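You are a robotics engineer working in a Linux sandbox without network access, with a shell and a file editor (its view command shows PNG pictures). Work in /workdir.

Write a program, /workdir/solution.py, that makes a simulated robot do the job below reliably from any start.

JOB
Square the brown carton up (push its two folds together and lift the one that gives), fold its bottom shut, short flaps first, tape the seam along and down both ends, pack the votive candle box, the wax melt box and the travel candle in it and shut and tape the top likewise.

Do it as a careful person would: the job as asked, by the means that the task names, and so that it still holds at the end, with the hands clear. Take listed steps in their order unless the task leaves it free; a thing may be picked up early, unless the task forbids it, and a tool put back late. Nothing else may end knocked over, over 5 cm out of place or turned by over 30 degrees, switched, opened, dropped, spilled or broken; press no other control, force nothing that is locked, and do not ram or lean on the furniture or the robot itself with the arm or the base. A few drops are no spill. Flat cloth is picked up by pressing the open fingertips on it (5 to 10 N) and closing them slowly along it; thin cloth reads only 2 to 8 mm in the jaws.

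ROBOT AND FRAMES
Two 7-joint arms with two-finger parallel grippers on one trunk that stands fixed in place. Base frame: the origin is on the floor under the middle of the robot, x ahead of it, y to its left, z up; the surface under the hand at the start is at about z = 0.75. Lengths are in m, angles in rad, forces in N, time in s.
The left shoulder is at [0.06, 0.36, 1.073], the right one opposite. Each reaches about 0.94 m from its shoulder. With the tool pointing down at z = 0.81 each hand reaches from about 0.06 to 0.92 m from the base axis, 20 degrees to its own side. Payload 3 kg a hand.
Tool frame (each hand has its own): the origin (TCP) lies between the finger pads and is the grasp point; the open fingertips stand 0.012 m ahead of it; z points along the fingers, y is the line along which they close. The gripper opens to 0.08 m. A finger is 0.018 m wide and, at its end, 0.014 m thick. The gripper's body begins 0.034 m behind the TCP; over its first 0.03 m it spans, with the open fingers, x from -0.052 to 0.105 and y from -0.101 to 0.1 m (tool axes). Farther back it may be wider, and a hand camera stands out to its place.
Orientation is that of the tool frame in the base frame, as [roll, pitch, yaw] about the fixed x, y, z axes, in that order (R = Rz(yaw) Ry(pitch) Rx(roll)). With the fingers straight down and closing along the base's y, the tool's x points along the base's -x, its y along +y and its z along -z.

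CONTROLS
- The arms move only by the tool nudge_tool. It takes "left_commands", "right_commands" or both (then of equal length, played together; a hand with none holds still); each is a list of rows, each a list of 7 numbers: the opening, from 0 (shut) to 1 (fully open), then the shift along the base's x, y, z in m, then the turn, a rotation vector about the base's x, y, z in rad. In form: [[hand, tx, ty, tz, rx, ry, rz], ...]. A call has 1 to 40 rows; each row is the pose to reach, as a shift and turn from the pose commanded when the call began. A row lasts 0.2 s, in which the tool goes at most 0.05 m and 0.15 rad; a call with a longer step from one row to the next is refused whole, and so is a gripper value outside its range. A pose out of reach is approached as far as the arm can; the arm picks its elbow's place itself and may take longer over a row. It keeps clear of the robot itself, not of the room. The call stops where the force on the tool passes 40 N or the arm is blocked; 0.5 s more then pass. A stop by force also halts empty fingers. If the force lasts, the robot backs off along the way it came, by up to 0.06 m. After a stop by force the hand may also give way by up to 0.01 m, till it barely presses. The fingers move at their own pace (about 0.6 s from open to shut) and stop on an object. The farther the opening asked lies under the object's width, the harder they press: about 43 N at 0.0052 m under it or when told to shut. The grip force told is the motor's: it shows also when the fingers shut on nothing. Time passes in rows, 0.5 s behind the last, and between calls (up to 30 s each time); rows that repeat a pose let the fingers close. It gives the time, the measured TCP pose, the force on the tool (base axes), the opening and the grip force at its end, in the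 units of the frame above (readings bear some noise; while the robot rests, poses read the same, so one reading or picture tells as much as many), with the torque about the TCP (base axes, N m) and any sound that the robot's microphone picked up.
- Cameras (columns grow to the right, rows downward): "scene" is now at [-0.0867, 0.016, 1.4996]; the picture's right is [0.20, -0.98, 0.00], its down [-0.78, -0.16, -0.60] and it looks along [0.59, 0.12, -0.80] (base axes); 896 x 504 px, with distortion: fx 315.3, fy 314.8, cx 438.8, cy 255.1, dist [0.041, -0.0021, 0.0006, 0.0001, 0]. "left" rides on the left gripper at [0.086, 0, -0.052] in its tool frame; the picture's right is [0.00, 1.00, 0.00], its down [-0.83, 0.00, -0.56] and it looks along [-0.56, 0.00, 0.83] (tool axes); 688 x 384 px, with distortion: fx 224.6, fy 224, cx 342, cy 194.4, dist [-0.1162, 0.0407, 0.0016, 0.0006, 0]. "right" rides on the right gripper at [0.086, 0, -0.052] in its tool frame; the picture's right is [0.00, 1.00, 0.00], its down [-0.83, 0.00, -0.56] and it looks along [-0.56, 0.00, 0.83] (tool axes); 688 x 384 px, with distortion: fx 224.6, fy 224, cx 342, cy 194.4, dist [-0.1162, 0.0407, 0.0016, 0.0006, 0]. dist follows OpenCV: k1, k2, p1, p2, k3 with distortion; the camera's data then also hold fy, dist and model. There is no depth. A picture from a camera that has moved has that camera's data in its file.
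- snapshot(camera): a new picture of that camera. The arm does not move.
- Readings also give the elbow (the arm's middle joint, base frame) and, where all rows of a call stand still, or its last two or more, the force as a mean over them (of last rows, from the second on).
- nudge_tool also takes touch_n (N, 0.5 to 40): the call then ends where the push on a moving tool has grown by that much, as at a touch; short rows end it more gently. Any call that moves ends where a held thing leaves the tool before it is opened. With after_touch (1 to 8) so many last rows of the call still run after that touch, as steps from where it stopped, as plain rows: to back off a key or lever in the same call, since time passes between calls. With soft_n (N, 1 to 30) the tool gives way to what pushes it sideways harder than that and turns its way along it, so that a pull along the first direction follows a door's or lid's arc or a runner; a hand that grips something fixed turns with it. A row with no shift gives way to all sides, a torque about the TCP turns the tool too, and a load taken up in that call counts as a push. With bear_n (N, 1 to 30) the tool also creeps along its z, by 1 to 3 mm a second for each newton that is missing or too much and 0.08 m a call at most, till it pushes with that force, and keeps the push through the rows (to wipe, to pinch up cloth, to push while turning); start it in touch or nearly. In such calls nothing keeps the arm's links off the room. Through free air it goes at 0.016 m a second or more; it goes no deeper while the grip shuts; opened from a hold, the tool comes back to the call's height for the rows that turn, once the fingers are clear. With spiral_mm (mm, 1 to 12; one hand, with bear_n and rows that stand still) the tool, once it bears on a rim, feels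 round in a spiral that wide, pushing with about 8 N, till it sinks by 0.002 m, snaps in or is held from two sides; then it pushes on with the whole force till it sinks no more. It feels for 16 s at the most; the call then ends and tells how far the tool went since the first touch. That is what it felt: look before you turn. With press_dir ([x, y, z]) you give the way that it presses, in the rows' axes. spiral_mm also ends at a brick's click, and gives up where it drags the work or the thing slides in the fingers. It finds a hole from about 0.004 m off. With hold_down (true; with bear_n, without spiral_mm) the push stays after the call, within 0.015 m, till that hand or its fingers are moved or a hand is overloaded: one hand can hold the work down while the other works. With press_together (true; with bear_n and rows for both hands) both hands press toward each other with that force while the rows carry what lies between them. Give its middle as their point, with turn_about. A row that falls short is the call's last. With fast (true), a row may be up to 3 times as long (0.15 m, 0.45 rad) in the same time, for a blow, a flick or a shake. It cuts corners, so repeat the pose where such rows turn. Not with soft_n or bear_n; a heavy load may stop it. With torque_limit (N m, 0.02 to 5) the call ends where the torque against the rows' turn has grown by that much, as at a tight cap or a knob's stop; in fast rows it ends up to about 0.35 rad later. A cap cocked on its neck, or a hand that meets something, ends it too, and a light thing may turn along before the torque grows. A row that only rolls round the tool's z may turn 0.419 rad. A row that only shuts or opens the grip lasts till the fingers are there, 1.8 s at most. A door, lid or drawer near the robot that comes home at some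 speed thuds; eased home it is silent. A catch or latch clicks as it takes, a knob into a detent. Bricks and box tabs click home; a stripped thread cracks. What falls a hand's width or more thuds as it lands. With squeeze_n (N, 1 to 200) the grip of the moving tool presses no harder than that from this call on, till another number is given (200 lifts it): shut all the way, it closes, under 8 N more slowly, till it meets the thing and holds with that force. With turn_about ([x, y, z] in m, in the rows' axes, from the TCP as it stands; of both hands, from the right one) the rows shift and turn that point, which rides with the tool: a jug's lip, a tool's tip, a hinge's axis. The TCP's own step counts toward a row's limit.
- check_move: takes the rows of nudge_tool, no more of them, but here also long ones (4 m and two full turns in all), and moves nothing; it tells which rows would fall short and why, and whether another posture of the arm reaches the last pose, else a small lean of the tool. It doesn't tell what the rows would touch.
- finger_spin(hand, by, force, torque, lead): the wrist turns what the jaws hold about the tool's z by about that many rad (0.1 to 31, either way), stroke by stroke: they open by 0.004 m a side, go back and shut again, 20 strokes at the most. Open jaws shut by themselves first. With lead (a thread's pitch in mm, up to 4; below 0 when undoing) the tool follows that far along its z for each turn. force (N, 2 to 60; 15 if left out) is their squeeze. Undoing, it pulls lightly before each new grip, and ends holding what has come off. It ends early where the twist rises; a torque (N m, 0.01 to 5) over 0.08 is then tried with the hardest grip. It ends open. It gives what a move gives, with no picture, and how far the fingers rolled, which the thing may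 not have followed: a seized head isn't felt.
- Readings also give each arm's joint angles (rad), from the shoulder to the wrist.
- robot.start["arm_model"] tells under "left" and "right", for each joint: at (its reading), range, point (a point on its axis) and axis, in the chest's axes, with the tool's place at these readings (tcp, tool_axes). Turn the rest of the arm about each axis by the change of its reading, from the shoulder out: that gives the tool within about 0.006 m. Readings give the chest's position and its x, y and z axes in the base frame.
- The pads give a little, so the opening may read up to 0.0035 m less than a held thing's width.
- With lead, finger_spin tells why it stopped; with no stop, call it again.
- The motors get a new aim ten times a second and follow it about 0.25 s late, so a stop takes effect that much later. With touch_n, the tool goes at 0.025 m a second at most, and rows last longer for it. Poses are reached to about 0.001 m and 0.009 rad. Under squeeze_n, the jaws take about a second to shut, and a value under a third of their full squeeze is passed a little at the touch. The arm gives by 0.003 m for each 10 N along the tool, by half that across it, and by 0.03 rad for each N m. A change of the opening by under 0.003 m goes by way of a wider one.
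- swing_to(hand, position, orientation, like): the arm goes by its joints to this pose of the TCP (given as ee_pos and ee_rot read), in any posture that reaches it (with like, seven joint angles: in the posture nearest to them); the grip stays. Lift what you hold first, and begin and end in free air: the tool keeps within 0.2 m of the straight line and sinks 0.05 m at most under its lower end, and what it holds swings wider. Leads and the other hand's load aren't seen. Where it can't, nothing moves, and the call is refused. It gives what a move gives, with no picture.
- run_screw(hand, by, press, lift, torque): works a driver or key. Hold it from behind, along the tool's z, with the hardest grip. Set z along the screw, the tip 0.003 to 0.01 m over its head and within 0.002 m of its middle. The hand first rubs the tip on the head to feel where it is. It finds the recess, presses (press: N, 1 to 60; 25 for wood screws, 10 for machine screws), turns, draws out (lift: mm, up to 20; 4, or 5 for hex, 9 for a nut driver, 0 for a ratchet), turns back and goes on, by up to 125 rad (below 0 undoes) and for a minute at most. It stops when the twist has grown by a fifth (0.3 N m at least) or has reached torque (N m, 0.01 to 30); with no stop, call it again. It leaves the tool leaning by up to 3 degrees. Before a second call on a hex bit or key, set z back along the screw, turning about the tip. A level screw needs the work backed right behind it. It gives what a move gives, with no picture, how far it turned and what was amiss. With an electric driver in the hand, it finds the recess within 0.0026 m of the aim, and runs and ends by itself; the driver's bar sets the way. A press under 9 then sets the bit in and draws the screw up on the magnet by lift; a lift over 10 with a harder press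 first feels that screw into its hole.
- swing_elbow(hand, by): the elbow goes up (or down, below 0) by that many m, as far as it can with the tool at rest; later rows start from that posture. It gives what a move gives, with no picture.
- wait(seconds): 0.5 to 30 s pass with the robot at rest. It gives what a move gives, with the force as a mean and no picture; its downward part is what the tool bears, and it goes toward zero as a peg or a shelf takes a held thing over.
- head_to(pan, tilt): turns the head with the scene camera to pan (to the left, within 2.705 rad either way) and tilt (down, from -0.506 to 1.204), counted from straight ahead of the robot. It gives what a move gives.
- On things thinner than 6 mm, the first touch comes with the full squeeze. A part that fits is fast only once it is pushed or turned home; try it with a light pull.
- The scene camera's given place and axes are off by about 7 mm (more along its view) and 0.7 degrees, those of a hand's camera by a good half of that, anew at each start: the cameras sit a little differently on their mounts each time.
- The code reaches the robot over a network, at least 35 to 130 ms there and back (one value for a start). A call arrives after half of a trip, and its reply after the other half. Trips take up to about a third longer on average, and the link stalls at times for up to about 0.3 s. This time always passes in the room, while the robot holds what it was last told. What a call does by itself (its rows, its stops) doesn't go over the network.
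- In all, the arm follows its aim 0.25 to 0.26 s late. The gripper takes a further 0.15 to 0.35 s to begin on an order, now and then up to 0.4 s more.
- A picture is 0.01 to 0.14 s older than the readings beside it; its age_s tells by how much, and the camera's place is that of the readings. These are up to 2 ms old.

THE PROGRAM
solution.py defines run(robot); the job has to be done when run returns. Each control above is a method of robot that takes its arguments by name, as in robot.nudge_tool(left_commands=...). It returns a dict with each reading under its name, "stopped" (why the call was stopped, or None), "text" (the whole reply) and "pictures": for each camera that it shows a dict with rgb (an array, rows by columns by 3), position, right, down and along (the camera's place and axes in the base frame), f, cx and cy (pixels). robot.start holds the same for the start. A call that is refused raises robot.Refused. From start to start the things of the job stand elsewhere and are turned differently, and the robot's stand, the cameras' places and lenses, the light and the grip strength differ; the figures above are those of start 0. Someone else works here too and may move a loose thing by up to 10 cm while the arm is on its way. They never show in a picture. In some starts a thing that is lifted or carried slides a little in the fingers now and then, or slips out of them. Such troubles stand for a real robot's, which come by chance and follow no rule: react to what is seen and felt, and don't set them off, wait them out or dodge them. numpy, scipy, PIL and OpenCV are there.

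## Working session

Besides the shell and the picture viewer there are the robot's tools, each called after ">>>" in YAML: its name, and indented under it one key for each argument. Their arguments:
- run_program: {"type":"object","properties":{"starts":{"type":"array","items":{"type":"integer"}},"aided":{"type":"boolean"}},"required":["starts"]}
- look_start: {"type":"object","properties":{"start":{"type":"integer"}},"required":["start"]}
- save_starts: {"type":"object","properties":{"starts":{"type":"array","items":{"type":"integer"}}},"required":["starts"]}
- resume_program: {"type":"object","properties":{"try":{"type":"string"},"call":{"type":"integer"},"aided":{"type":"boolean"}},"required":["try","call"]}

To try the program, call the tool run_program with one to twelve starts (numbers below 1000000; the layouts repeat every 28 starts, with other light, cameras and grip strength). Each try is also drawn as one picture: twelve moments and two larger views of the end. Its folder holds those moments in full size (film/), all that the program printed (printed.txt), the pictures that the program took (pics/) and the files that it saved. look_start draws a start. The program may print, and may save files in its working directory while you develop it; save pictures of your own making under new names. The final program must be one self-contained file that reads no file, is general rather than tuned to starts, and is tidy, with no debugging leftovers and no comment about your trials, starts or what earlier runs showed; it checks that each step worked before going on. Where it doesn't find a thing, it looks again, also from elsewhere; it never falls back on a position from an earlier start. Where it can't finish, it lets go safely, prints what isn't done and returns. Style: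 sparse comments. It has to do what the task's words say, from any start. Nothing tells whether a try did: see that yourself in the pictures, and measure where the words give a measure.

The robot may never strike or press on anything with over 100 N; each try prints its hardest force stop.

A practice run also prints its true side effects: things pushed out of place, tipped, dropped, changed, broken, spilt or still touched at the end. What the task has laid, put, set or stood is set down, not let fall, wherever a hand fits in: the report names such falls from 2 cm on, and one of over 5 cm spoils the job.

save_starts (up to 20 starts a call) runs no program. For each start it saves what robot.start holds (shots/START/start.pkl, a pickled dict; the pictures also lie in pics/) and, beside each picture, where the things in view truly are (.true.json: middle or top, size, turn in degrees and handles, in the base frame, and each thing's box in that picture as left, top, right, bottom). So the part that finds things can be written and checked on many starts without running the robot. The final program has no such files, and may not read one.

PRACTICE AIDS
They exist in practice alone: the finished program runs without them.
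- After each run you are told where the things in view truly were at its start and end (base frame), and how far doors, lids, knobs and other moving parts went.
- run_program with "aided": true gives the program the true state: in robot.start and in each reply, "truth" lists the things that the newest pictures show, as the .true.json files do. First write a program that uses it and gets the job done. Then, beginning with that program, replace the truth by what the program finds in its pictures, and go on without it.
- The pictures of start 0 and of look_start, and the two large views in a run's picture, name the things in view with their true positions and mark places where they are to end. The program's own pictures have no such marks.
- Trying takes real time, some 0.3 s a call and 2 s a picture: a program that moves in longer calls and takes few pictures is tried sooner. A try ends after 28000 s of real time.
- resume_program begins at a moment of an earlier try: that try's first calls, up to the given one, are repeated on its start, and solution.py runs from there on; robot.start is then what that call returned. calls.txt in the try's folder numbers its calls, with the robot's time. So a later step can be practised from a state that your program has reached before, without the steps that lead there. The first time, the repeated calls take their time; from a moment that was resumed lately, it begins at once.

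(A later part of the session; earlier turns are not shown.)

>>> run_program:
  starts: [7,1,8,9]
  aided: true

```text
start 7: the program ran to its end; ended at 588 s after 316 calls; force stops 1, the hardest at 43 N; side effects: pa carton left top is still touched; pa carton right top is still touched; picture: runs/050_start7/film.png
truly, at the start (base frame, m): brown carton middle [0.476, 0.155, 0.752], turned -85.0 degrees; votive candle box middle [0.67, 0.336, 0.77], turned 17.0 degrees; brown carton inside top [0.434, 0.151, 0.823], turned -85.0 degrees; wax melt box middle [0.447, 0.321, 0.764], turned 153.0 degrees; travel candle middle [0.531, 0.444, 0.77], turned 160.0 degrees; brown carton back wall middle [0.488, 0.015, 0.761], turned to 178.0 degrees (shut 90.0, open 0.0); brown carton back bottom flap middle [0.405, 0.008, 0.761], turned to 0.0 degrees (shut 90.0, open 0.0); brown carton back top flap middle [0.572, 0.022, 0.761], turned to 0.0 degrees (shut 90.0, open 0.0); brown carton left wall middle [0.474, 0.185, 0.758], turned to 2.0 degrees (shut 90.0, open 0.0); brown carton front bottom flap middle [0.393, 0.148, 0.752], turned to 0.0 degrees (shut 90.0, open 0.0); brown carton front top flap middle [0.56, 0.162, 0.752], turned to 0.0 degrees (shut 90.0, open 0.0); brown carton left bottom flap middle [0.394, 0.178, 0.758], turned to 0.0 degrees (shut 90.0, open 0.0); brown carton left top flap middle [0.553, 0.191, 0.758], turned to 0.0 degrees (shut 90.0, open 0.0); red tape gun middle [0.655, -0.218, 0.779], turned 0.0 degrees; carton leaflet middle [0.834, 0.085, 0.883], turned -90.0 degrees
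truly, at the end (base frame, m): brown carton middle [0.514, 0.013, 0.8], turned -177.0 degrees; brown carton right top flap middle [0.438, 0.082, 0.858], turned to 67.2 degrees (shut 90.0, open 0.0); brown carton left top flap middle [0.573, 0.086, 0.846], turned to 86.3 degrees (shut 90.0, open 0.0); brown carton front top flap middle [0.514, 0.001, 0.882], turned to -18.6 degrees (shut 90.0, open 0.0); brown carton left wall middle [0.608, 0.09, 0.8], turned to 87.3 degrees (shut 90.0, open 0.0); brown carton back top flap middle [0.499, 0.165, 0.882], turned to -15.9 degrees (shut 90.0, open 0.0); brown carton right wall middle [0.405, 0.079, 0.8], turned to 87.3 degrees (shut 90.0, open 0.0); brown carton left bottom flap middle [0.573, 0.086, 0.755], turned to 89.7 degrees (shut 90.0, open 0.0); brown carton back wall middle [0.5, 0.156, 0.8], turned to 92.7 degrees (shut 90.0, open 0.0); brown carton front bottom flap middle [0.512, 0.048, 0.752], turned to 90.0 degrees (shut 90.0, open 0.0); brown carton right bottom flap middle [0.441, 0.082, 0.755], turned to 89.7 degrees (shut 90.0, open 0.0); brown carton back bottom flap middle [0.502, 0.12, 0.752], turned to 90.0 degrees (shut 90.0, open 0.0); carton leaflet middle [0.834, 0.085, 0.883], turned -90.0 degrees; red tape gun middle [0.655, -0.217, 0.779], turned 0.0 degrees
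truly, parts that move: brown carton back wall turns from 90 (shut) to 0 (open) degrees: 178 at the start, 45 to 178 on the way, 92.7 at the end; brown carton back bottom flap turns from 90 (shut) to 0 (open) degrees: 0 at the start, -1.5 to 90.3 on the way, 90 at the end; brown carton back top flap turns from 90 (shut) to 0 (open) degrees: 0 at the start, -94 to 3.8 on the way, -15.9 at the end; brown carton left wall turns from 90 (shut) to 0 (open) degrees: 2 at the start, 2 to 135 on the way, 87.3 at the end; brown carton front bottom flap turns from 90 (shut) to 0 (open) degrees: 0 at the start, -1.6 to 90.4 on the way, 90 at the end; brown carton front top flap turns from 90 (shut) to 0 (open) degrees: 0 at the start, -92.1 to 4.1 on the way, -18.6 at the end; brown carton left bottom flap turns from 90 (shut) to 0 (open) degrees: 0 at the start, 0 to 106.5 on the way, 89.7 at the end; brown carton left top flap turns from 90 (shut) to 0 (open) degrees: 0 at the start, -0.3 to 102.9 on the way, 86.3 at the end
  STOP 587.5 stopped in row 34 (left hand): the force on the tool passed its limit at 43 N (the readings are from after the [('left', array([0.0029, 0
Not done: a move was stopped
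work:1872 <lambda>:1863 shut:1802 shut_longs:1702 go:340

start 1: the program ran to its end; ended at 610 s after 329 calls; force stops 1, the hardest at 43 N; side effects: pa carton left top is still touched; pa carton right top is still touched; picture: runs/050_start1/film.png
truly, at the start (base frame, m): brown carton middle [0.488, 0.174, 0.752], turned -107.0 degrees; votive candle box middle [0.606, 0.507, 0.77], turned -119.0 degrees; brown carton inside top [0.448, 0.187, 0.823], turned -107.0 degrees; wax melt box middle [0.657, 0.397, 0.764], turned 9.0 degrees; travel candle middle [0.49, 0.347, 0.77], turned -142.0 degrees; brown carton back wall middle [0.446, 0.04, 0.761], turned to 178.0 degrees (shut 90.0, open 0.0); brown carton back bottom flap middle [0.366, 0.065, 0.761], turned to 0.0 degrees (shut 90.0, open 0.0); brown carton back top flap middle [0.526, 0.016, 0.761], turned to 0.0 degrees (shut 90.0, open 0.0); brown carton front bottom flap middle [0.408, 0.199, 0.752], turned to 0.0 degrees (shut 90.0, open 0.0); brown carton left bottom flap middle [0.42, 0.227, 0.758], turned to 0.0 degrees (shut 90.0, open 0.0); brown carton left wall middle [0.497, 0.203, 0.758], turned to 2.0 degrees (shut 90.0, open 0.0); brown carton front top flap middle [0.568, 0.149, 0.752], turned to 0.0 degrees (shut 90.0, open 0.0); brown carton left top flap middle [0.573, 0.179, 0.758], turned to 0.0 degrees (shut 90.0, open 0.0); red tape gun middle [0.541, -0.163, 0.779], turned -7.0 degrees
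truly, at the end (base frame, m): brown carton middle [0.516, -0.032, 0.8], turned -179.0 degrees; brown carton right top flap middle [0.441, 0.04, 0.859], turned to 64.9 degrees (shut 90.0, open 0.0); brown carton left top flap middle [0.577, 0.04, 0.846], turned to 87.0 degrees (shut 90.0, open 0.0); brown carton front top flap middle [0.516, -0.042, 0.882], turned to -17.0 degrees (shut 90.0, open 0.0); brown carton left wall middle [0.613, 0.043, 0.8], turned to 87.3 degrees (shut 90.0, open 0.0); brown carton back top flap middle [0.506, 0.121, 0.882], turned to -15.3 degrees (shut 90.0, open 0.0); brown carton right wall middle [0.409, 0.038, 0.8], turned to 87.3 degrees (shut 90.0, open 0.0); brown carton left bottom flap middle [0.577, 0.04, 0.755], turned to 89.7 degrees (shut 90.0, open 0.0); brown carton back wall middle [0.506, 0.112, 0.8], turned to 92.7 degrees (shut 90.0, open 0.0); brown carton right bottom flap middle [0.445, 0.04, 0.755], turned to 89.7 degrees (shut 90.0, open 0.0); brown carton back bottom flap middle [0.507, 0.076, 0.752], turned to 90.0 degrees (shut 90.0, open 0.0); red tape gun middle [0.539, -0.169, 0.779], turned -8.0 degrees; carton leaflet middle [0.865, 0.124, 0.883], turned -87.0 degrees; advent candle middle [0.555, -0.415, 0.808], turned 90.0 degrees; advent candle middle [0.5, -0.415, 0.808], turned 90.0 degrees; candle block middle [0.5, -0.415, 0.765], turned -90.0 degrees
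truly, parts that move: brown carton back wall turns from 90 (shut) to 0 (open) degrees: 178 at the start, 45 to 178 on the way, 92.7 at the end; brown carton back bottom flap turns from 90 (shut) to 0 (open) degrees: 0 at the start, -1.5 to 90.3 on the way, 90 at the end; brown carton back top flap turns from 90 (shut) to 0 (open) degrees: 0 at the start, -92.4 to 4.5 on the way, -15.3 at the end; brown carton front bottom flap turns from 90 (shut) to 0 (open) degrees: 0 at the start, -1.6 to 90.4 on the way, 90 at the end; brown carton left bottom flap turns from 90 (shut) to 0 (open) degrees: 0 at the start, 0 to 105.2 on the way, 89.7 at the end; brown carton left wall turns from 90 (shut) to 0 (open) degrees: 2 at the start, 2 to 135 on the way, 87.3 at the end; brown carton front top flap turns from 90 (shut) to 0 (open) degrees: 0 at the start, -92.9 to 3.7 on the way, -17 at the end; brown carton left top flap turns from 90 (shut) to 0 (open) degrees: 0 at the start, 0 to 101.7 on the way, 87 at the end
  STOP 609.2 stopped in row 34 (left hand): the force on the tool passed its limit at 43 N (the readings are from after the [('left', array([0.0032, 0
Not done: a move was stopped
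work:1872 <lambda>:1863 shut:1802 shut_longs:1702 go:340

start 8: the program ran to its end; ended at 337 s after 167 calls; force stops 0; side effects: none; picture: runs/050_start8/film.png
truly, at the start (base frame, m): votive candle box middle [0.524, 0.444, 0.77], turned -107.0 degrees; brown carton inside top [0.643, 0.209, 0.823], turned -121.0 degrees; wax melt box middle [0.766, 0.359, 0.764], turned 40.0 degrees; travel candle middle [0.729, 0.481, 0.77], turned -144.0 degrees; brown carton back top flap middle [0.68, 0.024, 0.761], turned to 0.0 degrees (shut 90.0, open 0.0); brown carton back wall middle [0.608, 0.067, 0.761], turned to 178.0 degrees (shut 90.0, open 0.0); red tape gun middle [0.659, -0.163, 0.779], turned 5.0 degrees; brown carton back bottom flap middle [0.536, 0.11, 0.761], turned to 0.0 degrees (shut 90.0, open 0.0); brown carton front top flap middle [0.752, 0.145, 0.752], turned to 0.0 degrees (shut 90.0, open 0.0); brown carton left top flap middle [0.764, 0.172, 0.758], turned to 0.0 degrees (shut 90.0, open 0.0); brown carton left wall middle [0.695, 0.213, 0.758], turned to 2.0 degrees (shut 90.0, open 0.0); brown carton front bottom flap middle [0.607, 0.23, 0.752], turned to 0.0 degrees (shut 90.0, open 0.0); brown carton left bottom flap middle [0.626, 0.254, 0.758], turned to 0.0 degrees (shut 90.0, open 0.0); carton leaflet middle [0.969, 0.14, 0.883], turned -90.0 degrees; advent candle middle [0.65, -0.415, 0.808], turned 90.0 degrees; advent candle middle [0.595, -0.415, 0.808], turned 90.0 degrees
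truly, at the end (base frame, m): brown carton middle [0.586, -0.011, 0.869], turned 1.0 degrees; votive candle box middle [0.524, 0.444, 0.77], turned -107.0 degrees; brown carton inside top [0.584, 0.061, 0.911], turned 1.0 degrees; wax melt box middle [0.766, 0.359, 0.764], turned 40.0 degrees; travel candle middle [0.729, 0.481, 0.77], turned -144.0 degrees; brown carton back bottom flap middle [0.59, 0.097, 0.917], turned to 90.3 degrees (shut 90.0, open 0.0); red tape gun middle [0.678, -0.215, 0.779], turned 17.0 degrees; brown carton back wall middle [0.589, 0.133, 0.869], turned to 92.7 degrees (shut 90.0, open 0.0); brown carton front bottom flap middle [0.585, 0.025, 0.917], turned to 90.3 degrees (shut 90.0, open 0.0); brown carton left bottom flap middle [0.521, 0.058, 0.913], turned to 89.9 degrees (shut 90.0, open 0.0); brown carton left wall middle [0.486, 0.059, 0.869], turned to 87.3 degrees (shut 90.0, open 0.0); brown carton front top flap middle [0.586, -0.011, 0.785], turned to -0.0 degrees (shut 90.0, open 0.0); brown carton back top flap middle [0.589, 0.131, 0.785], turned to 1.9 degrees (shut 90.0, open 0.0); brown carton right top flap middle [0.689, 0.063, 0.789], turned to -0.0 degrees (shut 90.0, open 0.0); brown carton left top flap middle [0.486, 0.059, 0.789], turned to 0.0 degrees (shut 90.0, open 0.0); advent candle middle [0.65, -0.415, 0.808], turned 90.0 degrees
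truly, parts that move: brown carton back top flap turns from 90 (shut) to 0 (open) degrees: 0 at the start, -0.6 to 2.5 on the way, 1.9 at the end; brown carton back wall turns from 90 (shut) to 0 (open) degrees: 178 at the start, 45 to 178 on the way, 92.7 at the end; brown carton back bottom flap turns from 90 (shut) to 0 (open) degrees: 0 at the start, -1.5 to 90.3 on the way, 90.3 at the end; brown carton front top flap turns from 90 (shut) to 0 (open) degrees: 0 at the start, -0.5 to 1.5 on the way, -0 at the end; brown carton left top flap turns from 90 (shut) to 0 (open) degrees: 0 at the start, 0 to 0 on the way, 0 at the end; brown carton left wall turns from 90 (shut) to 0 (open) degrees: 2 at the start, 2 to 135 on the way, 87.3 at the end; brown carton front bottom flap turns from 90 (shut) to 0 (open) degrees: 0 at the start, -1.7 to 90.4 on the way, 90.3 at the end; brown carton left bottom flap turns from 90 (shut) to 0 (open) degrees: 0 at the start, 0 to 106.3 on the way, 89.9 at the end
  STOP 336.9 stopped in row 8 (right hand): the held thing left the tool; the commanded pose is now the measured one [('right', array([-0.0005,  0.000
Not done: a move was stopped
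work:1872 <lambda>:1854 put_back:1806 return_gun:1735 go:340

start 9: the program ran to its end; ended at 300 s after 143 calls; force stops 0; side effects: pa carton back bottom is still touched; pa carton front bottom is still touched; pa gun is still touched; picture: runs/050_start9/film.png
truly, at the start (base frame, m): brown carton middle [0.44, 0.16, 0.752], turned -90.0 degrees; votive candle box middle [0.43, 0.395, 0.77], turned 58.0 degrees; brown carton inside top [0.398, 0.16, 0.823], turned -90.0 degrees; wax melt box middle [0.338, 0.453, 0.764], turned 93.0 degrees; travel candle middle [0.626, 0.402, 0.77], turned 110.0 degrees; brown carton back wall middle [0.44, 0.02, 0.761], turned to 178.0 degrees (shut 90.0, open 0.0); brown carton back top flap middle [0.524, 0.02, 0.761], turned to 0.0 degrees (shut 90.0, open 0.0); brown carton front top flap middle [0.524, 0.16, 0.752], turned to 0.0 degrees (shut 90.0, open 0.0); brown carton left wall middle [0.44, 0.19, 0.758], turned to 2.0 degrees (shut 90.0, open 0.0); brown carton left top flap middle [0.52, 0.19, 0.758], turned to 0.0 degrees (shut 90.0, open 0.0); brown carton back bottom flap middle [0.356, 0.02, 0.761], turned to 0.0 degrees (shut 90.0, open 0.0); brown carton front bottom flap middle [0.356, 0.16, 0.752], turned to 0.0 degrees (shut 90.0, open 0.0); brown carton left bottom flap middle [0.36, 0.19, 0.758], turned to 0.0 degrees (shut 90.0, open 0.0); carton leaflet middle [0.769, 0.09, 0.883], turned -90.0 degrees; red tape gun middle [0.459, -0.213, 0.779], turned 5.0 degrees
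truly, at the end (base frame, m): brown carton middle [0.477, 0.032, 0.869], turned 2.0 degrees; votive candle box middle [0.43, 0.395, 0.77], turned 58.0 degrees; brown carton inside top [0.475, 0.104, 0.911], turned 2.0 degrees; wax melt box middle [0.338, 0.453, 0.764], turned 93.0 degrees; travel candle middle [0.626, 0.402, 0.77], turned 110.0 degrees; brown carton left bottom flap middle [0.412, 0.1, 0.913], turned to 90.0 degrees (shut 90.0, open 0.0); red tape gun middle [0.532, 0.114, 1.073], turned 76.0 degrees; brown carton front bottom flap middle [0.476, 0.067, 0.917], turned to 90.3 degrees (shut 90.0, open 0.0); brown carton left wall middle [0.376, 0.101, 0.869], turned to 87.2 degrees (shut 90.0, open 0.0); brown carton back bottom flap middle [0.48, 0.14, 0.917], turned to 90.3 degrees (shut 90.0, open 0.0); brown carton back wall middle [0.479, 0.176, 0.869], turned to 92.8 degrees (shut 90.0, open 0.0); brown carton left top flap middle [0.376, 0.101, 0.789], turned to 0.0 degrees (shut 90.0, open 0.0); brown carton back top flap middle [0.479, 0.174, 0.785], turned to 2.0 degrees (shut 90.0, open 0.0); carton leaflet middle [0.769, 0.09, 0.883], turned -90.0 degrees
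truly, parts that move: brown carton back wall turns from 90 (shut) to 0 (open) degrees: 178 at the start, 45 to 178 on the way, 92.8 at the end; brown carton back top flap turns from 90 (shut) to 0 (open) degrees: 0 at the start, -0.3 to 2.2 on the way, 2 at the end; brown carton front top flap turns from 90 (shut) to 0 (open) degrees: 0 at the start, -0.3 to 1.4 on the way, -0.2 at the end; brown carton left wall turns from 90 (shut) to 0 (open) degrees: 2 at the start, 2 to 135 on the way, 87.2 at the end; brown carton left top flap turns from 90 (shut) to 0 (open) degrees: 0 at the start, 0 to 0 on the way, 0 at the end; brown carton back bottom flap turns from 90 (shut) to 0 (open) degrees: 0 at the start, -1.5 to 90.3 on the way, 90.3 at the end; brown carton front bottom flap turns from 90 (shut) to 0 (open) degrees: 0 at the start, -1.6 to 90.4 on the way, 90.3 at the end; brown carton left bottom flap turns from 90 (shut) to 0 (open) degrees: 0 at the start, 0 to 106.8 on the way, 90 at the end
300 middle rips 0 L -2,0,18 R 5,0,3 B= sq87 @4,4,-2.7
Not done: the tape did not take
work:1872 tape:1770
```

```bash
cd /workdir; cat /tmp/bash_jobs.1000/d065c0c822ca/stdout | tail -80; wc -l src/*.py; ls runs | tail -8
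```

```text
layout 5
 votive park votive candle box (0.4418, 0.5138, 68.5) (0.4581, 0.3409, 68.5)
 ok, swings 29
 98s
layout 0
 wax LOW 182 left 0.29 [ 0.2 2.3 2.3 3.2 1.9 0.6 100. ]
 ok, swings 34
 76s
layout 4
 lay park votive candle box (0.6129, 0.3860, 156.9) (0.6879, 0.3965, 156.9)
 lay park wax melt box (0.5034, 0.3692, 57.1) (0.5081, 0.4180, 57.1)
 lay LOW 24 left 0.36 [ 1.9 1.8 1.1 1.2 2. 1.1 -0.7]
 ok, swings 26
 70s
layout 12
 square LOW 15 right 0.24 [ 2.2 1.7 3. 0.9 2. 1.5 -1.2]
 spread AUDIT 151 apart -0.005 (10, 10)
 wax park wax melt box (0.4559, 0.5235, 68.8) (0.4680, 0.3400, 68.8)
 ok, swings 25
 152s
layout 10
 lay park votive candle box (0.4805, 0.4755, 93.8) (0.5180, 0.4750, 93.8)
 tape1 AUDIT 111 left limit 0.02 agility 0.35 []
 tape1 AUDIT 112 left limit 0.02 agility 0.35 []
 wax park wax melt box (0.4096, 0.6350, 115.5) (0.3980, 0.3550, 115.5)
 shut2 LOW 283 left 0.23 [0.1 2.2 5.9 7.8 2. 0.7 2. ]
 tape2 AUDIT 309 left limit -0.02 agility 0.33 []
 tape2 AUDIT 310 left limit -0.02 agility 0.33 []
 ok, swings 47
 105s
layout 27
 tape1 LOW 93 right 0.28 [0.1 1.8 2.5 2.4 1.9 0.4 5. ]
 tape1 AUDIT 103 left limit 0.05 agility 0.36 []
 tape1 AUDIT 104 left limit 0.05 agility 0.36 []
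 tape1 AUDIT 116 right limit -0.02 agility 0.33 []
 wax park wax melt box (0.3209, 0.4081, 65.9) (0.3330, 0.3400, 65.9)
 shut2 LOW 272 left 0.40 [0.2 2.3 4.5 7.8 2. 0.7 5.9]
 tape2 AUDIT 297 left limit 0.02 agility 0.34 []
 tape2 AUDIT 298 left limit 0.02 agility 0.34 []
 tape2 AUDIT 311 right limit 0.04 agility 0.23 []
 ok, swings 39
 108s
layout 3
 lay park votive candle box (0.6893, -0.0836, 48.8) (0.7244, -0.0546, 48.8)
 shut1 AUDIT 96 apart -0.001 (36, 28)
 wax park wax melt box (0.8382, -0.0758, 158.0) (0.7234, -0.1677, 158.0)
 travel park travel candle (0.8667, -0.1798, -6.1) (0.6801, -0.2663, -6.1)
 ok, swings 34
 165s
layout 13
 shut1 AUDIT 72 apart -0.001 (36, 28)
 wax park wax melt box (0.8497, -0.0631, 62.6) (0.7784, -0.1340, 62.6)
 travel park travel candle (0.9343, -0.1608, 5.2) (0.7929, -0.1763, 5.2)
 shut2 AUDIT 257 apart -0.001 (36, 28)
 ok, swings 24
 574s
layout 22
 lay LOW 3 left -0.12 [ 1.6 -0.1 6. 14.2 2. 1.4 21.8]
 FAILED lay the left hand cannot reach its place lay_flat:1571 <lambda>:12 look_at:1364 enter:427
 40s
layout 17
 lay park votive candle box (0.4100, 0.3314, 114.9) (0.3463, 0.3643, 114.9)
 ok, swings 26
 105s
layout 18
 lay park wax melt box (0.3182, 0.4403, 103.5) (0.5630, 0.4750, 103.5)
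 lay park travel candle (0.4572, 0.4655, -0.1) (0.4230, 0.5150, -0.1)
 square LOW 63 right 0.18 [ 1.5 1.2 3.5 3.6 2. 1.4 -5.1]
 square AUDIT 71 apart -0.005 (10, 12)
 votive park votive candle box (0.4793, 0.5611, 134.7) (0.4830, 0.4150, 134.7)
 ok, swings 34
 570s
layout 2
 lay park votive candle box (0.4834, 0.3254, 9.3) (0.5177, 0.3201, 9.3)
 spread AUDIT 155 apart -0.003 (10, 10)
 ok, swings 22
 58s
   156 src/a_geom.py
   119 src/b_arm.py
   242 src/c_rig.py
   188 src/d_view.py
   156 src/e_things.py
   289 src/f_moves.py
   180 src/g_site.py
   163 src/h_eyes.py
   390 src/j_job.py
   158 src/z_dev.py
  2041 total
047_start25
047_start7
048_start1
049_start1
050_start1
050_start7
050_start8
050_start9
```

```bash
cd /workdir; cat src/a_geom.py src/b_arm.py
```

```text
from collections import namedtuple
from itertools import product

import cv2
import numpy as np
from scipy import ndimage
from scipy.spatial.distance import cdist
from scipy.spatial.transform import Rotation

DEG = np.pi / 180
EX, EY, EZ = np.eye(3)
SIDES = ('left', 'right')
OUT = {'left': 1, 'right': -1}
OTHER = {'left': 'right', 'right': 'left'}
DOWN = np.diag([-1.0, 1.0, -1.0])
TABLE = 0.75
TIP = 0.012
GIVE = 0.00033

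HALF_LONG, HALF_WIDE, TALL, FLAP, CARD, FOLD = 0.1015, 0.072, 0.096, 0.0705, 0.004, 0.17
RIM = {'inverted': 0.167, 'upright': 0.098}
GUN_MIDDLE, ROLLER = 0.029, 0.0125

# One way to do a move: the hand, its poses and opening, what tells it from other ways, balls for its load, and balls to shun.
Way = namedtuple('Way', 'side poses opening style load shun', defaults=(None, (), None))


class Failed(Exception):
    pass


def vec(*values):
    return np.array(values, float)


def unit(v):
    return np.asarray(v, float) / np.linalg.norm(v)


def cross(a, b):
    return a[..., [1, 2, 0]] * b[..., [2, 0, 1]] - a[..., [2, 0, 1]] * b[..., [1, 2, 0]]


def turn(axis, angle=1.0):
    return cv2.Rodrigues(np.asarray(axis, float) * angle)[0]


def rotvec(R):
    sine = (R[..., [2, 0, 1], [1, 2, 0]] - R[..., [1, 2, 0], [2, 0, 1]]) / 2
    size, cosine = np.linalg.norm(sine, axis=-1), (np.trace(R, axis1=-2, axis2=-1) - 1) / 2
    if R.ndim == 2 and cosine < -0.99:
        return Rotation.from_matrix(R).as_rotvec()
    return sine * (np.arctan2(size, cosine) / (size + 1e-12))[..., None]


def wrap(angle, period=2 * np.pi):
    return (angle + period / 2) % period - period / 2


def aim(z, x):
    z = unit(z)
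    x = unit(x - z * (z @ x))
    return np.column_stack([x, cross(z, x), z])


def leaning(toward, lean, camera=1):
    """Fingers down, the wrist leant toward a level direction; camera=1 puts the camera on that side."""
    toward = np.asarray(toward, float)
    return aim(-EZ * np.cos(lean) - toward * np.sin(lean), camera * (toward * np.cos(lean) - EZ * np.sin(lean)))


def placed(point, R, local=(0, 0, TIP)):
    """The tool pose that brings a point of the tool frame to a point of the room."""
    return np.asarray(point, float) - R @ np.asarray(local, float), R


def raised(pose, by):
    return (pose[0] + EZ * by,) + tuple(pose[1:])


def between(a, b, share):
    return a[0] + (b[0] - a[0]) * share, turn(rotvec(b[1] @ a[1].T), share) @ a[1]


def steps(a, b, step, angle):
    far = max(np.linalg.norm(b[0] - a[0]) / step, np.linalg.norm(rotvec(b[1] @ a[1].T)) / angle)
    return max(1, int(np.ceil(far - 1e-6)))


def dense(poses, step=0.04, angle=0.15):
    path = [poses[0][:2]]
    for a, b in zip(poses, poses[1:]):
        n = steps(a, b, step, angle)
        path += [between(a, b, (i + 1) / n) for i in range(n)]
    return path


def both(half):
    return -half, half


def arc(a, b, step=6):
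    return np.linspace(a, b, int(abs(b - a) / step) + 2)


class Frame:
    """A place on the table with a heading."""

    def __init__(self, x, y, yaw):
        self.o, self.yaw, self.R = vec(x, y, TABLE), yaw, turn(EZ, yaw)
        self.x, self.y = self.R[:, 0], self.R[:, 1]

    def at(self, x=0.0, y=0.0, z=0.0):
        return self.o + self.R @ vec(x, y, z)

    def local(self, points):
        return (np.asarray(points) - self.o) @ self.R

    def moved(self, x=0.0, y=0.0, yaw=0.0):
        return Frame(*self.at(x, y)[:2], self.yaw + yaw)

    def toward(self, other, share):
        return Frame(*(self.o + (other.o - self.o) * share)[:2], self.yaw + wrap(other.yaw - self.yaw) * share)

    def facing(self, yaw, period=np.pi):
        return Frame(*self.o[:2], yaw + wrap(self.yaw - yaw, period))

    def __repr__(self):
        return f'({self.o[0]:.4f}, {self.o[1]:.4f}, {self.yaw / DEG:.1f})'


class Block:
    """An obstacle: a box in a frame, whose depth may taper toward its top."""

    def __init__(self, frame, x, y, z, taper=0.0):
        self.frame, self.taper = frame, taper
        low, high = np.array([x, y, z], float).T
        self.middle, self.half = (low + high) / 2, (high - low) / 2

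    def distance(self, points):
        p = self.frame.local(points.reshape(-1, 3))
        x, y, z = (np.abs(p[:, k] - self.middle[k]) - self.half[k] for k in range(3))
        if self.taper:
            x = (x + self.taper * p[:, 2]) / np.hypot(1, self.taper)
        outside = np.sqrt(np.maximum(x, 0) ** 2 + np.maximum(y, 0) ** 2 + np.maximum(z, 0) ** 2)
        return (outside + np.minimum(np.maximum(np.maximum(x, y), z), 0)).reshape(points.shape[:-1])


class Cloud:
    """An obstacle made of balls."""

    def __init__(self, at, radius):
        self.at, self.radius = at.reshape(-1, 3), np.broadcast_to(radius, at.shape[:-1]).ravel()

    def distance(self, points):
        return (cdist(points.reshape(-1, 3), self.at) - self.radius).min(1).reshape(points.shape[:-1])


def lattice(xs, ys, zs, radius):
    return [(x, y, z, radius) for x in xs for y in ys for z in zs]


# Balls (x, y, z, radius) that cover the hand, in the tool frame.
HAND = np.array(
    lattice([0], np.linspace(-0.082, 0.082, 7), [-0.056, -0.088], 0.023)
    + lattice([-0.036], [0], [-0.055, -0.07], 0.02)
    + lattice([0.092], [0], [-0.062], 0.026)
    + lattice([0.06], [0], [-0.09], 0.018)
    + lattice([0], [0], [-0.135, -0.18], 0.05))
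GUN_BALLS = np.array(
    [(-0.072 + 0.028 * np.cos(a), 0.027 + 0.028 * np.sin(a), 0, 0.029) for a in np.arange(8) * np.pi / 4]
    + lattice([0.1, 0.06], [0], [0], 0.018) + lattice([-0.172, -0.145], [-0.025], [-0.014, 0.014], 0.016))
# Balls that cover the links: link, x, y (inward), z from the shoulder with all joints at zero, radius.
LINKS = np.array([
    (1, 0, 0, 0.1, 0.07), (2, 0, 0, 0.2, 0.07), (2, 0.03, 0, 0.28, 0.07),
    (2, 0.0825, 0.045, 0.316, 0.065), (2, 0.0825, -0.045, 0.316, 0.065),
    (3, 0.02, 0, 0.37, 0.07), (3, 0, 0, 0.44, 0.065), (4, 0, 0.01, 0.5, 0.062),
    (4, 0, 0.06, 0.56, 0.045), (4, 0, 0.085, 0.63, 0.04), (4, 0, 0.07, 0.7, 0.058),
    (5, 0, 0, 0.7, 0.055), (5, -0.088, 0, 0.665, 0.052), (5, -0.088, 0, 0.71, 0.052)])


def finger_balls(opening):
    half = opening * 0.04
    return np.array(lattice([-0.002, 0.002], both(half + 0.007), [0.005, -0.004], 0.007) + lattice([0], both(half + 0.012), [-0.021], 0.012))


def hand_balls(poses, *extra):
    """The balls of a hand along a path, in the room."""
    balls = np.vstack([HAND, *extra])
    return np.vstack([np.column_stack([p + balls[:, :3] @ R.T, balls[:, 3]]) for p, R in dense(poses)])


def hand_cloud(poses):
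    balls = hand_balls(poses)
    return Cloud(balls[:, :3], balls[:, 3])


def clearance(balls, blocks):
    return min([1.0] + [(block.distance(balls[:, :3]) - balls[:, 3]).min() for block in blocks])


class Arm:
    def __init__(self, side, model, chest):
        self.side, self.limits = side, np.array(model['range'], float)
        self.points = np.array(model['point'], float) + chest
        self.axes = np.array([unit(a) for a in model['axis']])
        self.cross = np.array([np.cross(np.eye(3), a) for a in self.axes])
        self.tcp = np.array(model['tcp'], float) + chest
        self.tool = Rotation.from_matrix(np.array(model['tool_axes']).T).as_matrix()
        self.zero = np.array(model['at'], float)
        R, t = self.links(np.zeros((1, 7)))
        link = LINKS[:, 0].astype(int)
        upright = vec(*self.points[0, :2], chest[2]) + LINKS[:, 1:4] * [1, -OUT[side], 1]
        self.link, self.balls = link, np.einsum('bji,bj->bi', R[0, link], upright - t[0, link])

    def links(self, q):
        d = (q - self.zero)[:, :, None, None]
        r = np.eye(3) + np.sin(d) * self.cross + (1 - np.cos(d)) * (self.cross @ self.cross)
        shift = self.points - np.einsum('njab,jb->nja', r, self.points)
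        R, t = r.copy(), shift.copy()
        for j in range(1, 7):
            R[:, j] = R[:, j - 1] @ r[:, j]
            t[:, j] = t[:, j - 1] + np.einsum('nab,nb->na', R[:, j - 1], shift[:, j])
        return R, t

    def forward(self, q):
        R, t = self.links(q)
        p = R[:, 6] @ self.tcp + t[:, 6]
        axes = np.einsum('njab,jb->nja', R, self.axes)
        points = np.einsum('njab,jb->nja', R, self.points) + t
        J = np.concatenate([cross(axes, p[:, None] - points), axes], 2).transpose(0, 2, 1)
        return p, R[:, 6] @ self.tool, J

    def approach(self, q, pose, damping=1e-5, most=0.4):
        p, R, J = self.forward(q)
        error = np.concatenate([pose[0] - p, rotvec(pose[1] @ R.transpose(0, 2, 1))], 1)
        JJ = J @ J.transpose(0, 2, 1) + damping * np.eye(6)
        dq = np.einsum('nij,ni->nj', J, np.linalg.solve(JJ, error[..., None])[..., 0])
        return q + dq * np.minimum(1, most / (np.abs(dq).max(1, keepdims=True) + 1e-9)), np.abs(error).max(1)

    def postures(self, pose, near):
        """Postures with the elbow up that reach a pose."""
        rng = np.random.default_rng(0)
        low, high = vec(-1.6, -0.9, -1.6, 1.0, -2.4, 0.0, -3.3), vec(1.6, 1.2, 1.6, 2.9, 2.4, 2.6, 1.8)
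        q = np.vstack([near + rng.normal(0, 0.35, (40, 7)), rng.uniform(low, high, (120, 7))])
        for k in range(30):
            q, error = self.approach(q, pose, 1e-3 if k < 24 else 1e-6)
            q = np.clip(q, *self.limits.T)
        q = q[(error < 1e-3) & (np.abs(q[:, [0, 2]]) < 2.2).all(1)]
        return q[np.unique(np.round(q / 0.25), axis=0, return_index=True)[1]] if len(q) else q

    def follow(self, q, poses):
        """The joints' least motion along the poses, and how far it falls short of them."""
        track, short = [], np.zeros(len(q))
        for pose in poses:
            q = self.approach(self.approach(q, pose)[0], pose)[0]
            q, error = self.approach(q, pose)
            short = np.maximum(short, error)
            track.append(q)
        return np.stack(track, 1), short

    def body(self, q, extra=()):
        """Balls of links, hand and load for joint angles of any leading shape."""
        R, t = self.links(q.reshape(-1, 7))
        hand = np.vstack([HAND, *extra])
        at = np.concatenate([np.einsum('nbij,bj->nbi', R[:, self.link], self.balls) + t[:, self.link],
                             np.einsum('nij,bj->nbi', R[:, 6], hand[:, :3] @ self.tool.T + self.tcp) + t[:, 6, None]], 1)
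        return at.reshape(*q.shape[:-1], -1, 3), np.concatenate([LINKS[:, 4], hand[:, 3]])

    def ease(self, track):
        """How far a track keeps from the joints' limits and from singular postures."""
        limit = np.minimum(track - self.limits[:, 0], self.limits[:, 1] - track).min((1, 2))
        J = self.forward(track.reshape(-1, 7))[2] * vec(3, 3, 3, 1, 1, 1)[:, None]
        agility = np.linalg.svd(J, compute_uv=False)[:, -1].reshape(track.shape[:2]).min(1)
        return limit, agility
```

```bash
cd /workdir; cat src/c_rig.py
```

```text
class Rig:
    """Both arms: keeps the commanded poses, picks postures and keeps clear of the room."""

    def __init__(self, robot):
        self.robot, self.now = robot, dict(robot.start)
        chest = np.array(self.now['chest position'], float)
        self.arm = {s: Arm(s, self.now['arm_model'][s], chest) for s in SIDES}
        self.aimed = {s: self.pose(s) for s in SIDES}
        self.grip = {s: min(1.0, self.width(s) / 0.08) for s in SIDES}
        self.load, self.planned = dict.fromkeys(SIDES, ()), dict.fromkeys(SIDES)
        self.room, self.heard = {}, ''

    def pose(self, side):
        return np.array(self.now[side + '_ee_pos']), Rotation.from_euler('xyz', self.now[side + '_ee_rot']).as_matrix()

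    def force(self, side):
        return np.array(self.now[side + '_contact_force'])

    def width(self, side):
        return self.now[side + '_grip_width']

    def joints(self, side):
        return np.array(self.now[side + '_joint angles'])

    def shifted(self, side, by):
        return self.aimed[side][0] + by, self.aimed[side][1]

    def read(self, reply):
        self.now.update(reply)
        self.heard += ' '.join(line for line in reply['text'].split('\n') if line.startswith('heard'))

    def wait(self, seconds=0.5):
        self.read(self.robot.wait(seconds=seconds))

    def move(self, paths, step=0.045, angle=0.14, **options):
        """Plays waypoints (position, rotation[, opening]) of one or both hands together; tells if it was stopped."""
        last, grip, rows = dict(self.aimed), dict(self.grip), {s: [] for s in paths}
        for k in range(max(map(len, paths.values()))):
            goal = {s: path[min(k, len(path) - 1)] for s, path in paths.items()}
            n = max(steps(last[s], goal[s], step, angle) for s in paths)
            for s in paths:
                grip[s] = goal[s][2] if len(goal[s]) > 2 else grip[s]
                rows[s] += [(*between(last[s], goal[s], (i + 1) / n), grip[s]) for i in range(n)]
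                last[s] = goal[s][:2]
        audit(self, rows)  # DEV
        for first in range(0, len(next(iter(rows.values()))), 40):
            part = {s: rows[s][first:first + 40] for s in paths}
            commands = {s + '_commands': [[float(g), *map(float, p - self.aimed[s][0]), *map(float, rotvec(R @ self.aimed[s][1].T))]
                                          for p, R, g in part[s]] for s in paths}
            self.read(self.robot.nudge_tool(**commands, **options))
            stopped = bool(self.now['stopped']) or 'out of reach' in self.now['text']
            for s in paths:
                self.aimed[s], self.grip[s] = part[s][-1][:2], part[s][-1][2]
                stopped |= steps(self.pose(s), self.aimed[s], 0.025, 0.15) > 1
            trace(self, paths, stopped, options)  # DEV
            if stopped:
                self.aimed.update({s: self.pose(s) for s in paths})
                return True
        return False

    def go(self, paths, **options):
        if self.move(paths, **options):
            raise Failed('a move was stopped')

    def set_grip(self, side, opening):
        self.move({side: [(*self.aimed[side], opening)]})

    def bear(self, ways, force, most, give=GIVE, rest=0.0):
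        """Moves hands on, each its way, till they press with a force; tells how far each went."""
        gone = dict.fromkeys(ways, 0.0)
        for _ in range(14):
            missing = {s: force + (self.force(s) - rest) @ way for s, way in ways.items()}
            if max(missing.values()) < 0.2 * force:
                return gone
            if max(gone.values()) >= most:
                break
            by = {s: np.clip(missing[s] * give * (1.5 if missing[s] > 0.8 * force else 1), 0, 0.004) for s in ways}
            self.go({s: [self.shifted(s, ways[s] * by[s])] for s in ways})
            gone = {s: gone[s] + by[s] for s in ways}
        raise Failed('a hand met nothing to press on')

    def standing(self, side):
        return Way(side, [self.aimed[side]], self.grip[side], None, self.load[side])

    def body(self, way, q):
        return self.arm[way.side].body(q, [finger_balls(way.opening), *way.load])

    def gaps(self, way, tracks, ignore=()):
        """The least clearance of the links and of the hand, for each track."""
        at, radius = self.body(way, tracks)
        gap, links, hand = np.full(at.shape[:-1], 1.0), len(LINKS), len(LINKS) + len(HAND)
        gap[..., :hand] = at[..., :hand, 2] - TABLE
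        for name, blocks in self.room.items():
            for block in blocks * (name not in ignore):
                gap = np.minimum(gap, block.distance(at))
        gap = (gap - radius).min(1)
        return np.array([gap[:, :links].min(1), gap[:, links:].min(1)])

    def apart(self, way, tracks):
        """How near the arm comes to the other one, as that stands, on each track."""
        other = OTHER[way.side]
        at, radius = self.body(way, tracks)
        return (Cloud(*self.body(self.standing(other), self.joints(other))).distance(at) - radius).min((-2, -1))

    def rate(self, way, q, ignore=(), slack=(0, 0)):
        """Rates start postures for a way: 1 is ample, under 0 impossible."""
        tracks, short = self.arm[way.side].follow(q, dense(way.poses))
        limit, agility = self.arm[way.side].ease(tracks)
        links, hand = self.gaps(way, tracks, ignore)
        marks = np.array([(limit - 0.06) / 0.25, (agility - 0.05) / 0.15, (links + slack[0]) / 0.04,
                          0.3 + (hand + slack[1]) / 0.015, 2 - short / 0.001, 1.5 - 0.45 * np.abs(tracks[..., 2]).max(1)])
        mark = np.minimum(marks, 1).min(0) + 0.03 * np.minimum(marks[:3], 3).sum(0) * (marks.min(0) > 0)
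        spacing = np.ones(len(q))  # DEV
        if way.shun:
            spacing = (way.shun.distance(self.body(way, tracks[:, ::-2])[0][..., :len(LINKS), :]) - LINKS[:, 4]).min((1, 2))
            mark *= np.clip(0.45 + spacing / 0.05, 0.15, 1)
        self.marks = np.vstack([marks, spacing * 100])  # DEV
        return mark, tracks

    def best(self, way, ignore=()):
        q = self.arm[way.side].postures(way.poses[0], self.joints(way.side))
        if not len(q):
            return np.array([-9.0]), None
        marks, tracks = self.rate(way, q, ignore)
        order = np.argsort(-marks + 0.02 * abs(marks.max()) * np.abs(q - self.joints(way.side)).sum(1))
        self.marks = self.marks[:, order]  # DEV
        return marks[order], tracks[order]

    def choose(self, ways, ignore=('carton',), enough=0.8):
        """The first of the ways that is ample, else the best, with its mark."""
        best = -9.0, ways[0]
        blocks = [block for name, blocks in self.room.items() if name not in ignore for block in blocks]
        for way in ways:
            hopes = 0.4 + clearance(hand_balls(way.poses, finger_balls(way.opening), *way.load), blocks) / 0.015
            if hopes > max(best[0], -0.5):
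                mark = self.best(way, ignore)[0][0]
                best = (mark, way) if mark > best[0] + 0.05 else best
            if best[0] > enough:
                break
        return best

    def enter(self, ways, ignore=('carton',), beside=False):
        """Chooses among the ways and brings the hand to its beginning. The other hand makes room, unless this one is to work beside it."""
        if beside:
            ways = [way._replace(shun=self.planned[OTHER[way.side]]) for way in ways]
        way = self.choose(ways, ignore)[1]
        side, (marks, tracks) = way.side, self.best(way, ignore)
        note_mark(self, side, marks)  # DEV
        if marks[0] < 0:
            raise Failed(f'the {side} hand cannot reach its place')
        tracks = tracks[marks >= 0.75 * marks[0]][:8]

        def arrives():
            return self.glide(way, ignore, marks[0], beside) or self.swing_over(way, tracks)

        if not ((beside or self.apart(way, tracks[0]) > 0.025) and arrives()):
            if beside or not (self.make_room(OTHER[side], Cloud(*self.body(way, tracks[0, ::3]))) and arrives()):
                raise Failed(f'there is no clear way for the {side} arm')
        self.planned[side] = Cloud(*self.body(way, self.arm[side].follow(self.joints(side)[None], dense(way.poses, 0.06, 0.3))[0]))
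        return way

    def enter_both(self, left, right):
        way = self.choose(right)[1]
        return self.enter([other._replace(shun=other.shun or hand_cloud(way.poses)) for other in left]), self.enter([way], beside=True)

    def make_room(self, side, cloud):
        self.planned[OTHER[side]], self.room['move'] = cloud, [cloud]
        way = self.choose([self.standing(side)._replace(poses=[(vec(x, OUT[side] * y, z), leaning(OUT[side] * EY, 10 * DEG))])
                           for y, z in ((0.38, 1.12), (0.5, 1.15), (0.28, 1.2), (0.42, 1.3), (0.62, 1.2)) for x in (0.42, 0.3, 0.55, 0.15)], ())[1]
        del self.room['move']
        return self.enter([way], (), beside=True)

    def leeway(self, way, *postures):
        """By how much links and hand may come nearer to the room than usual, as they do at the ends of a way."""
        return np.maximum(0, 0.012 - self.gaps(way, np.array(postures)[None])[:, 0])

    def glide(self, way, ignore, wanted, beside):
        """Goes to the beginning of a way in straight lines, if that ends in a good posture."""
        side, here, goal, now = way.side, self.aimed[way.side], way.poses[0][:2], self.joints(way.side)
        top = max(here[0][2], goal[0][2])
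        for route in [[goal]] + [[raised(here, z - here[0][2]), raised(goal, z - goal[0][2]), goal] for z in top + vec(0, 0.08, 0.16)]:
            transit = way._replace(poses=[here] + route, load=self.load[side], shun=None)
            track = self.arm[side].follow(now[None], dense(transit.poses))[0]
            slack, spacing = self.leeway(transit, now, track[0, -1]), self.apart(transit, track[0, :, None])
            if (self.rate(transit, now[None], slack=slack)[0][0] > 0 and (self.gaps(transit, track)[:, 0] + slack).min() > 0.008
                    and spacing.min() > min(0.02, spacing[0] - 0.003, max(0.0, spacing[-1] - 0.003))):
                mark, onward = self.rate(way, track[:, -1], ignore)
                if mark[0] > 0.85 * min(1, wanted) and (beside or self.apart(way, onward[0]) > 0.02):
                    self.go({side: [(*pose, way.opening) for pose in route]})
                    return True
        return False

    def swing_over(self, way, tracks):
        """Goes to the beginning of a way by the joints, straight or through one posture between, from and to free air."""
        side, here, goal, now = way.side, self.aimed[way.side], way.poses[0][:2], self.joints(way.side)
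        transit, rng = way._replace(load=self.load[side], shun=None), np.random.default_rng(0)
        slack, (low, high) = self.leeway(transit, now, tracks[0, 0]), self.arm[side].limits.T

        def lifted(q, pose):
            for by in (0, 0.1, 0.2):
                mark, track = self.rate(transit._replace(poses=[pose, raised(pose, by)]), q[None], slack=slack)
                if not by or (mark[0] > 0 and self.apart(transit, track[0]) > -0.003):
                    yield by, track[0, -1]

        for detours, count in ((0, 8), (60, 3)):
            for first in tracks[:count, 0]:
                for (up, a), (down, b) in sorted(product(lifted(now, here), lifted(first, goal)), key=lambda pair: pair[0][0] + pair[1][0]):
                    vias = (a + b) / 2 + rng.normal(0, 1, (detours + 1, 7)) * np.linspace(0, 0.7, detours + 1)[:, None]
                    vias = np.clip(vias, low + 0.1, high - 0.1)
                    swings = np.concatenate([np.linspace(a, vias, 14), np.linspace(vias, b, 14)]).transpose(1, 0, 2)
                    clear = np.flatnonzero(np.min([*self.gaps(transit, swings), self.apart(transit, swings)], 0) > 0.015)
                    if len(clear):
                        if up or way.opening != self.grip[side]:
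                            self.go({side: [(*raised(here, up), way.opening)]})
                        if clear[0]:
                            self.swing(side, vias[clear[0]])
                        self.swing(side, b, raised(goal, down))
                        self.go({side: [goal]})
                        return True
        return False

    def swing(self, side, like, pose=None, halvings=3):
        """Swings to a posture; in parts, if the tool would stray from the straight line."""
        p, R = self.arm[side].forward(np.linspace(self.joints(side), like, 12))[:2]
        pose = pose or (p[-1], R[-1])
        if not halvings or (np.abs(p - np.linspace(p[0], p[-1], 12)).max() < 0.12 and p[:, 2].min() > min(p[0, 2], p[-1, 2]) - 0.03):
            try:
                self.read(self.robot.swing_to(hand=side, position=pose[0].tolist(), like=like.tolist(),
                                              orientation=Rotation.from_matrix(pose[1]).as_euler('xyz').tolist()))
                self.aimed[side] = self.pose(side)
                note_swing(self, side, like)  # DEV
                if self.now['stopped']:
                    raise Failed('a swing was stopped')
                return
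            except self.robot.Refused:
                print('  swing refused', halvings)  # DEV
                if not halvings:
                    raise Failed(f'the {side} arm cannot swing to its place')
        self.swing(side, (self.joints(side) + like) / 2, None, halvings - 1)
        self.swing(side, like, pose, halvings - 1)
```

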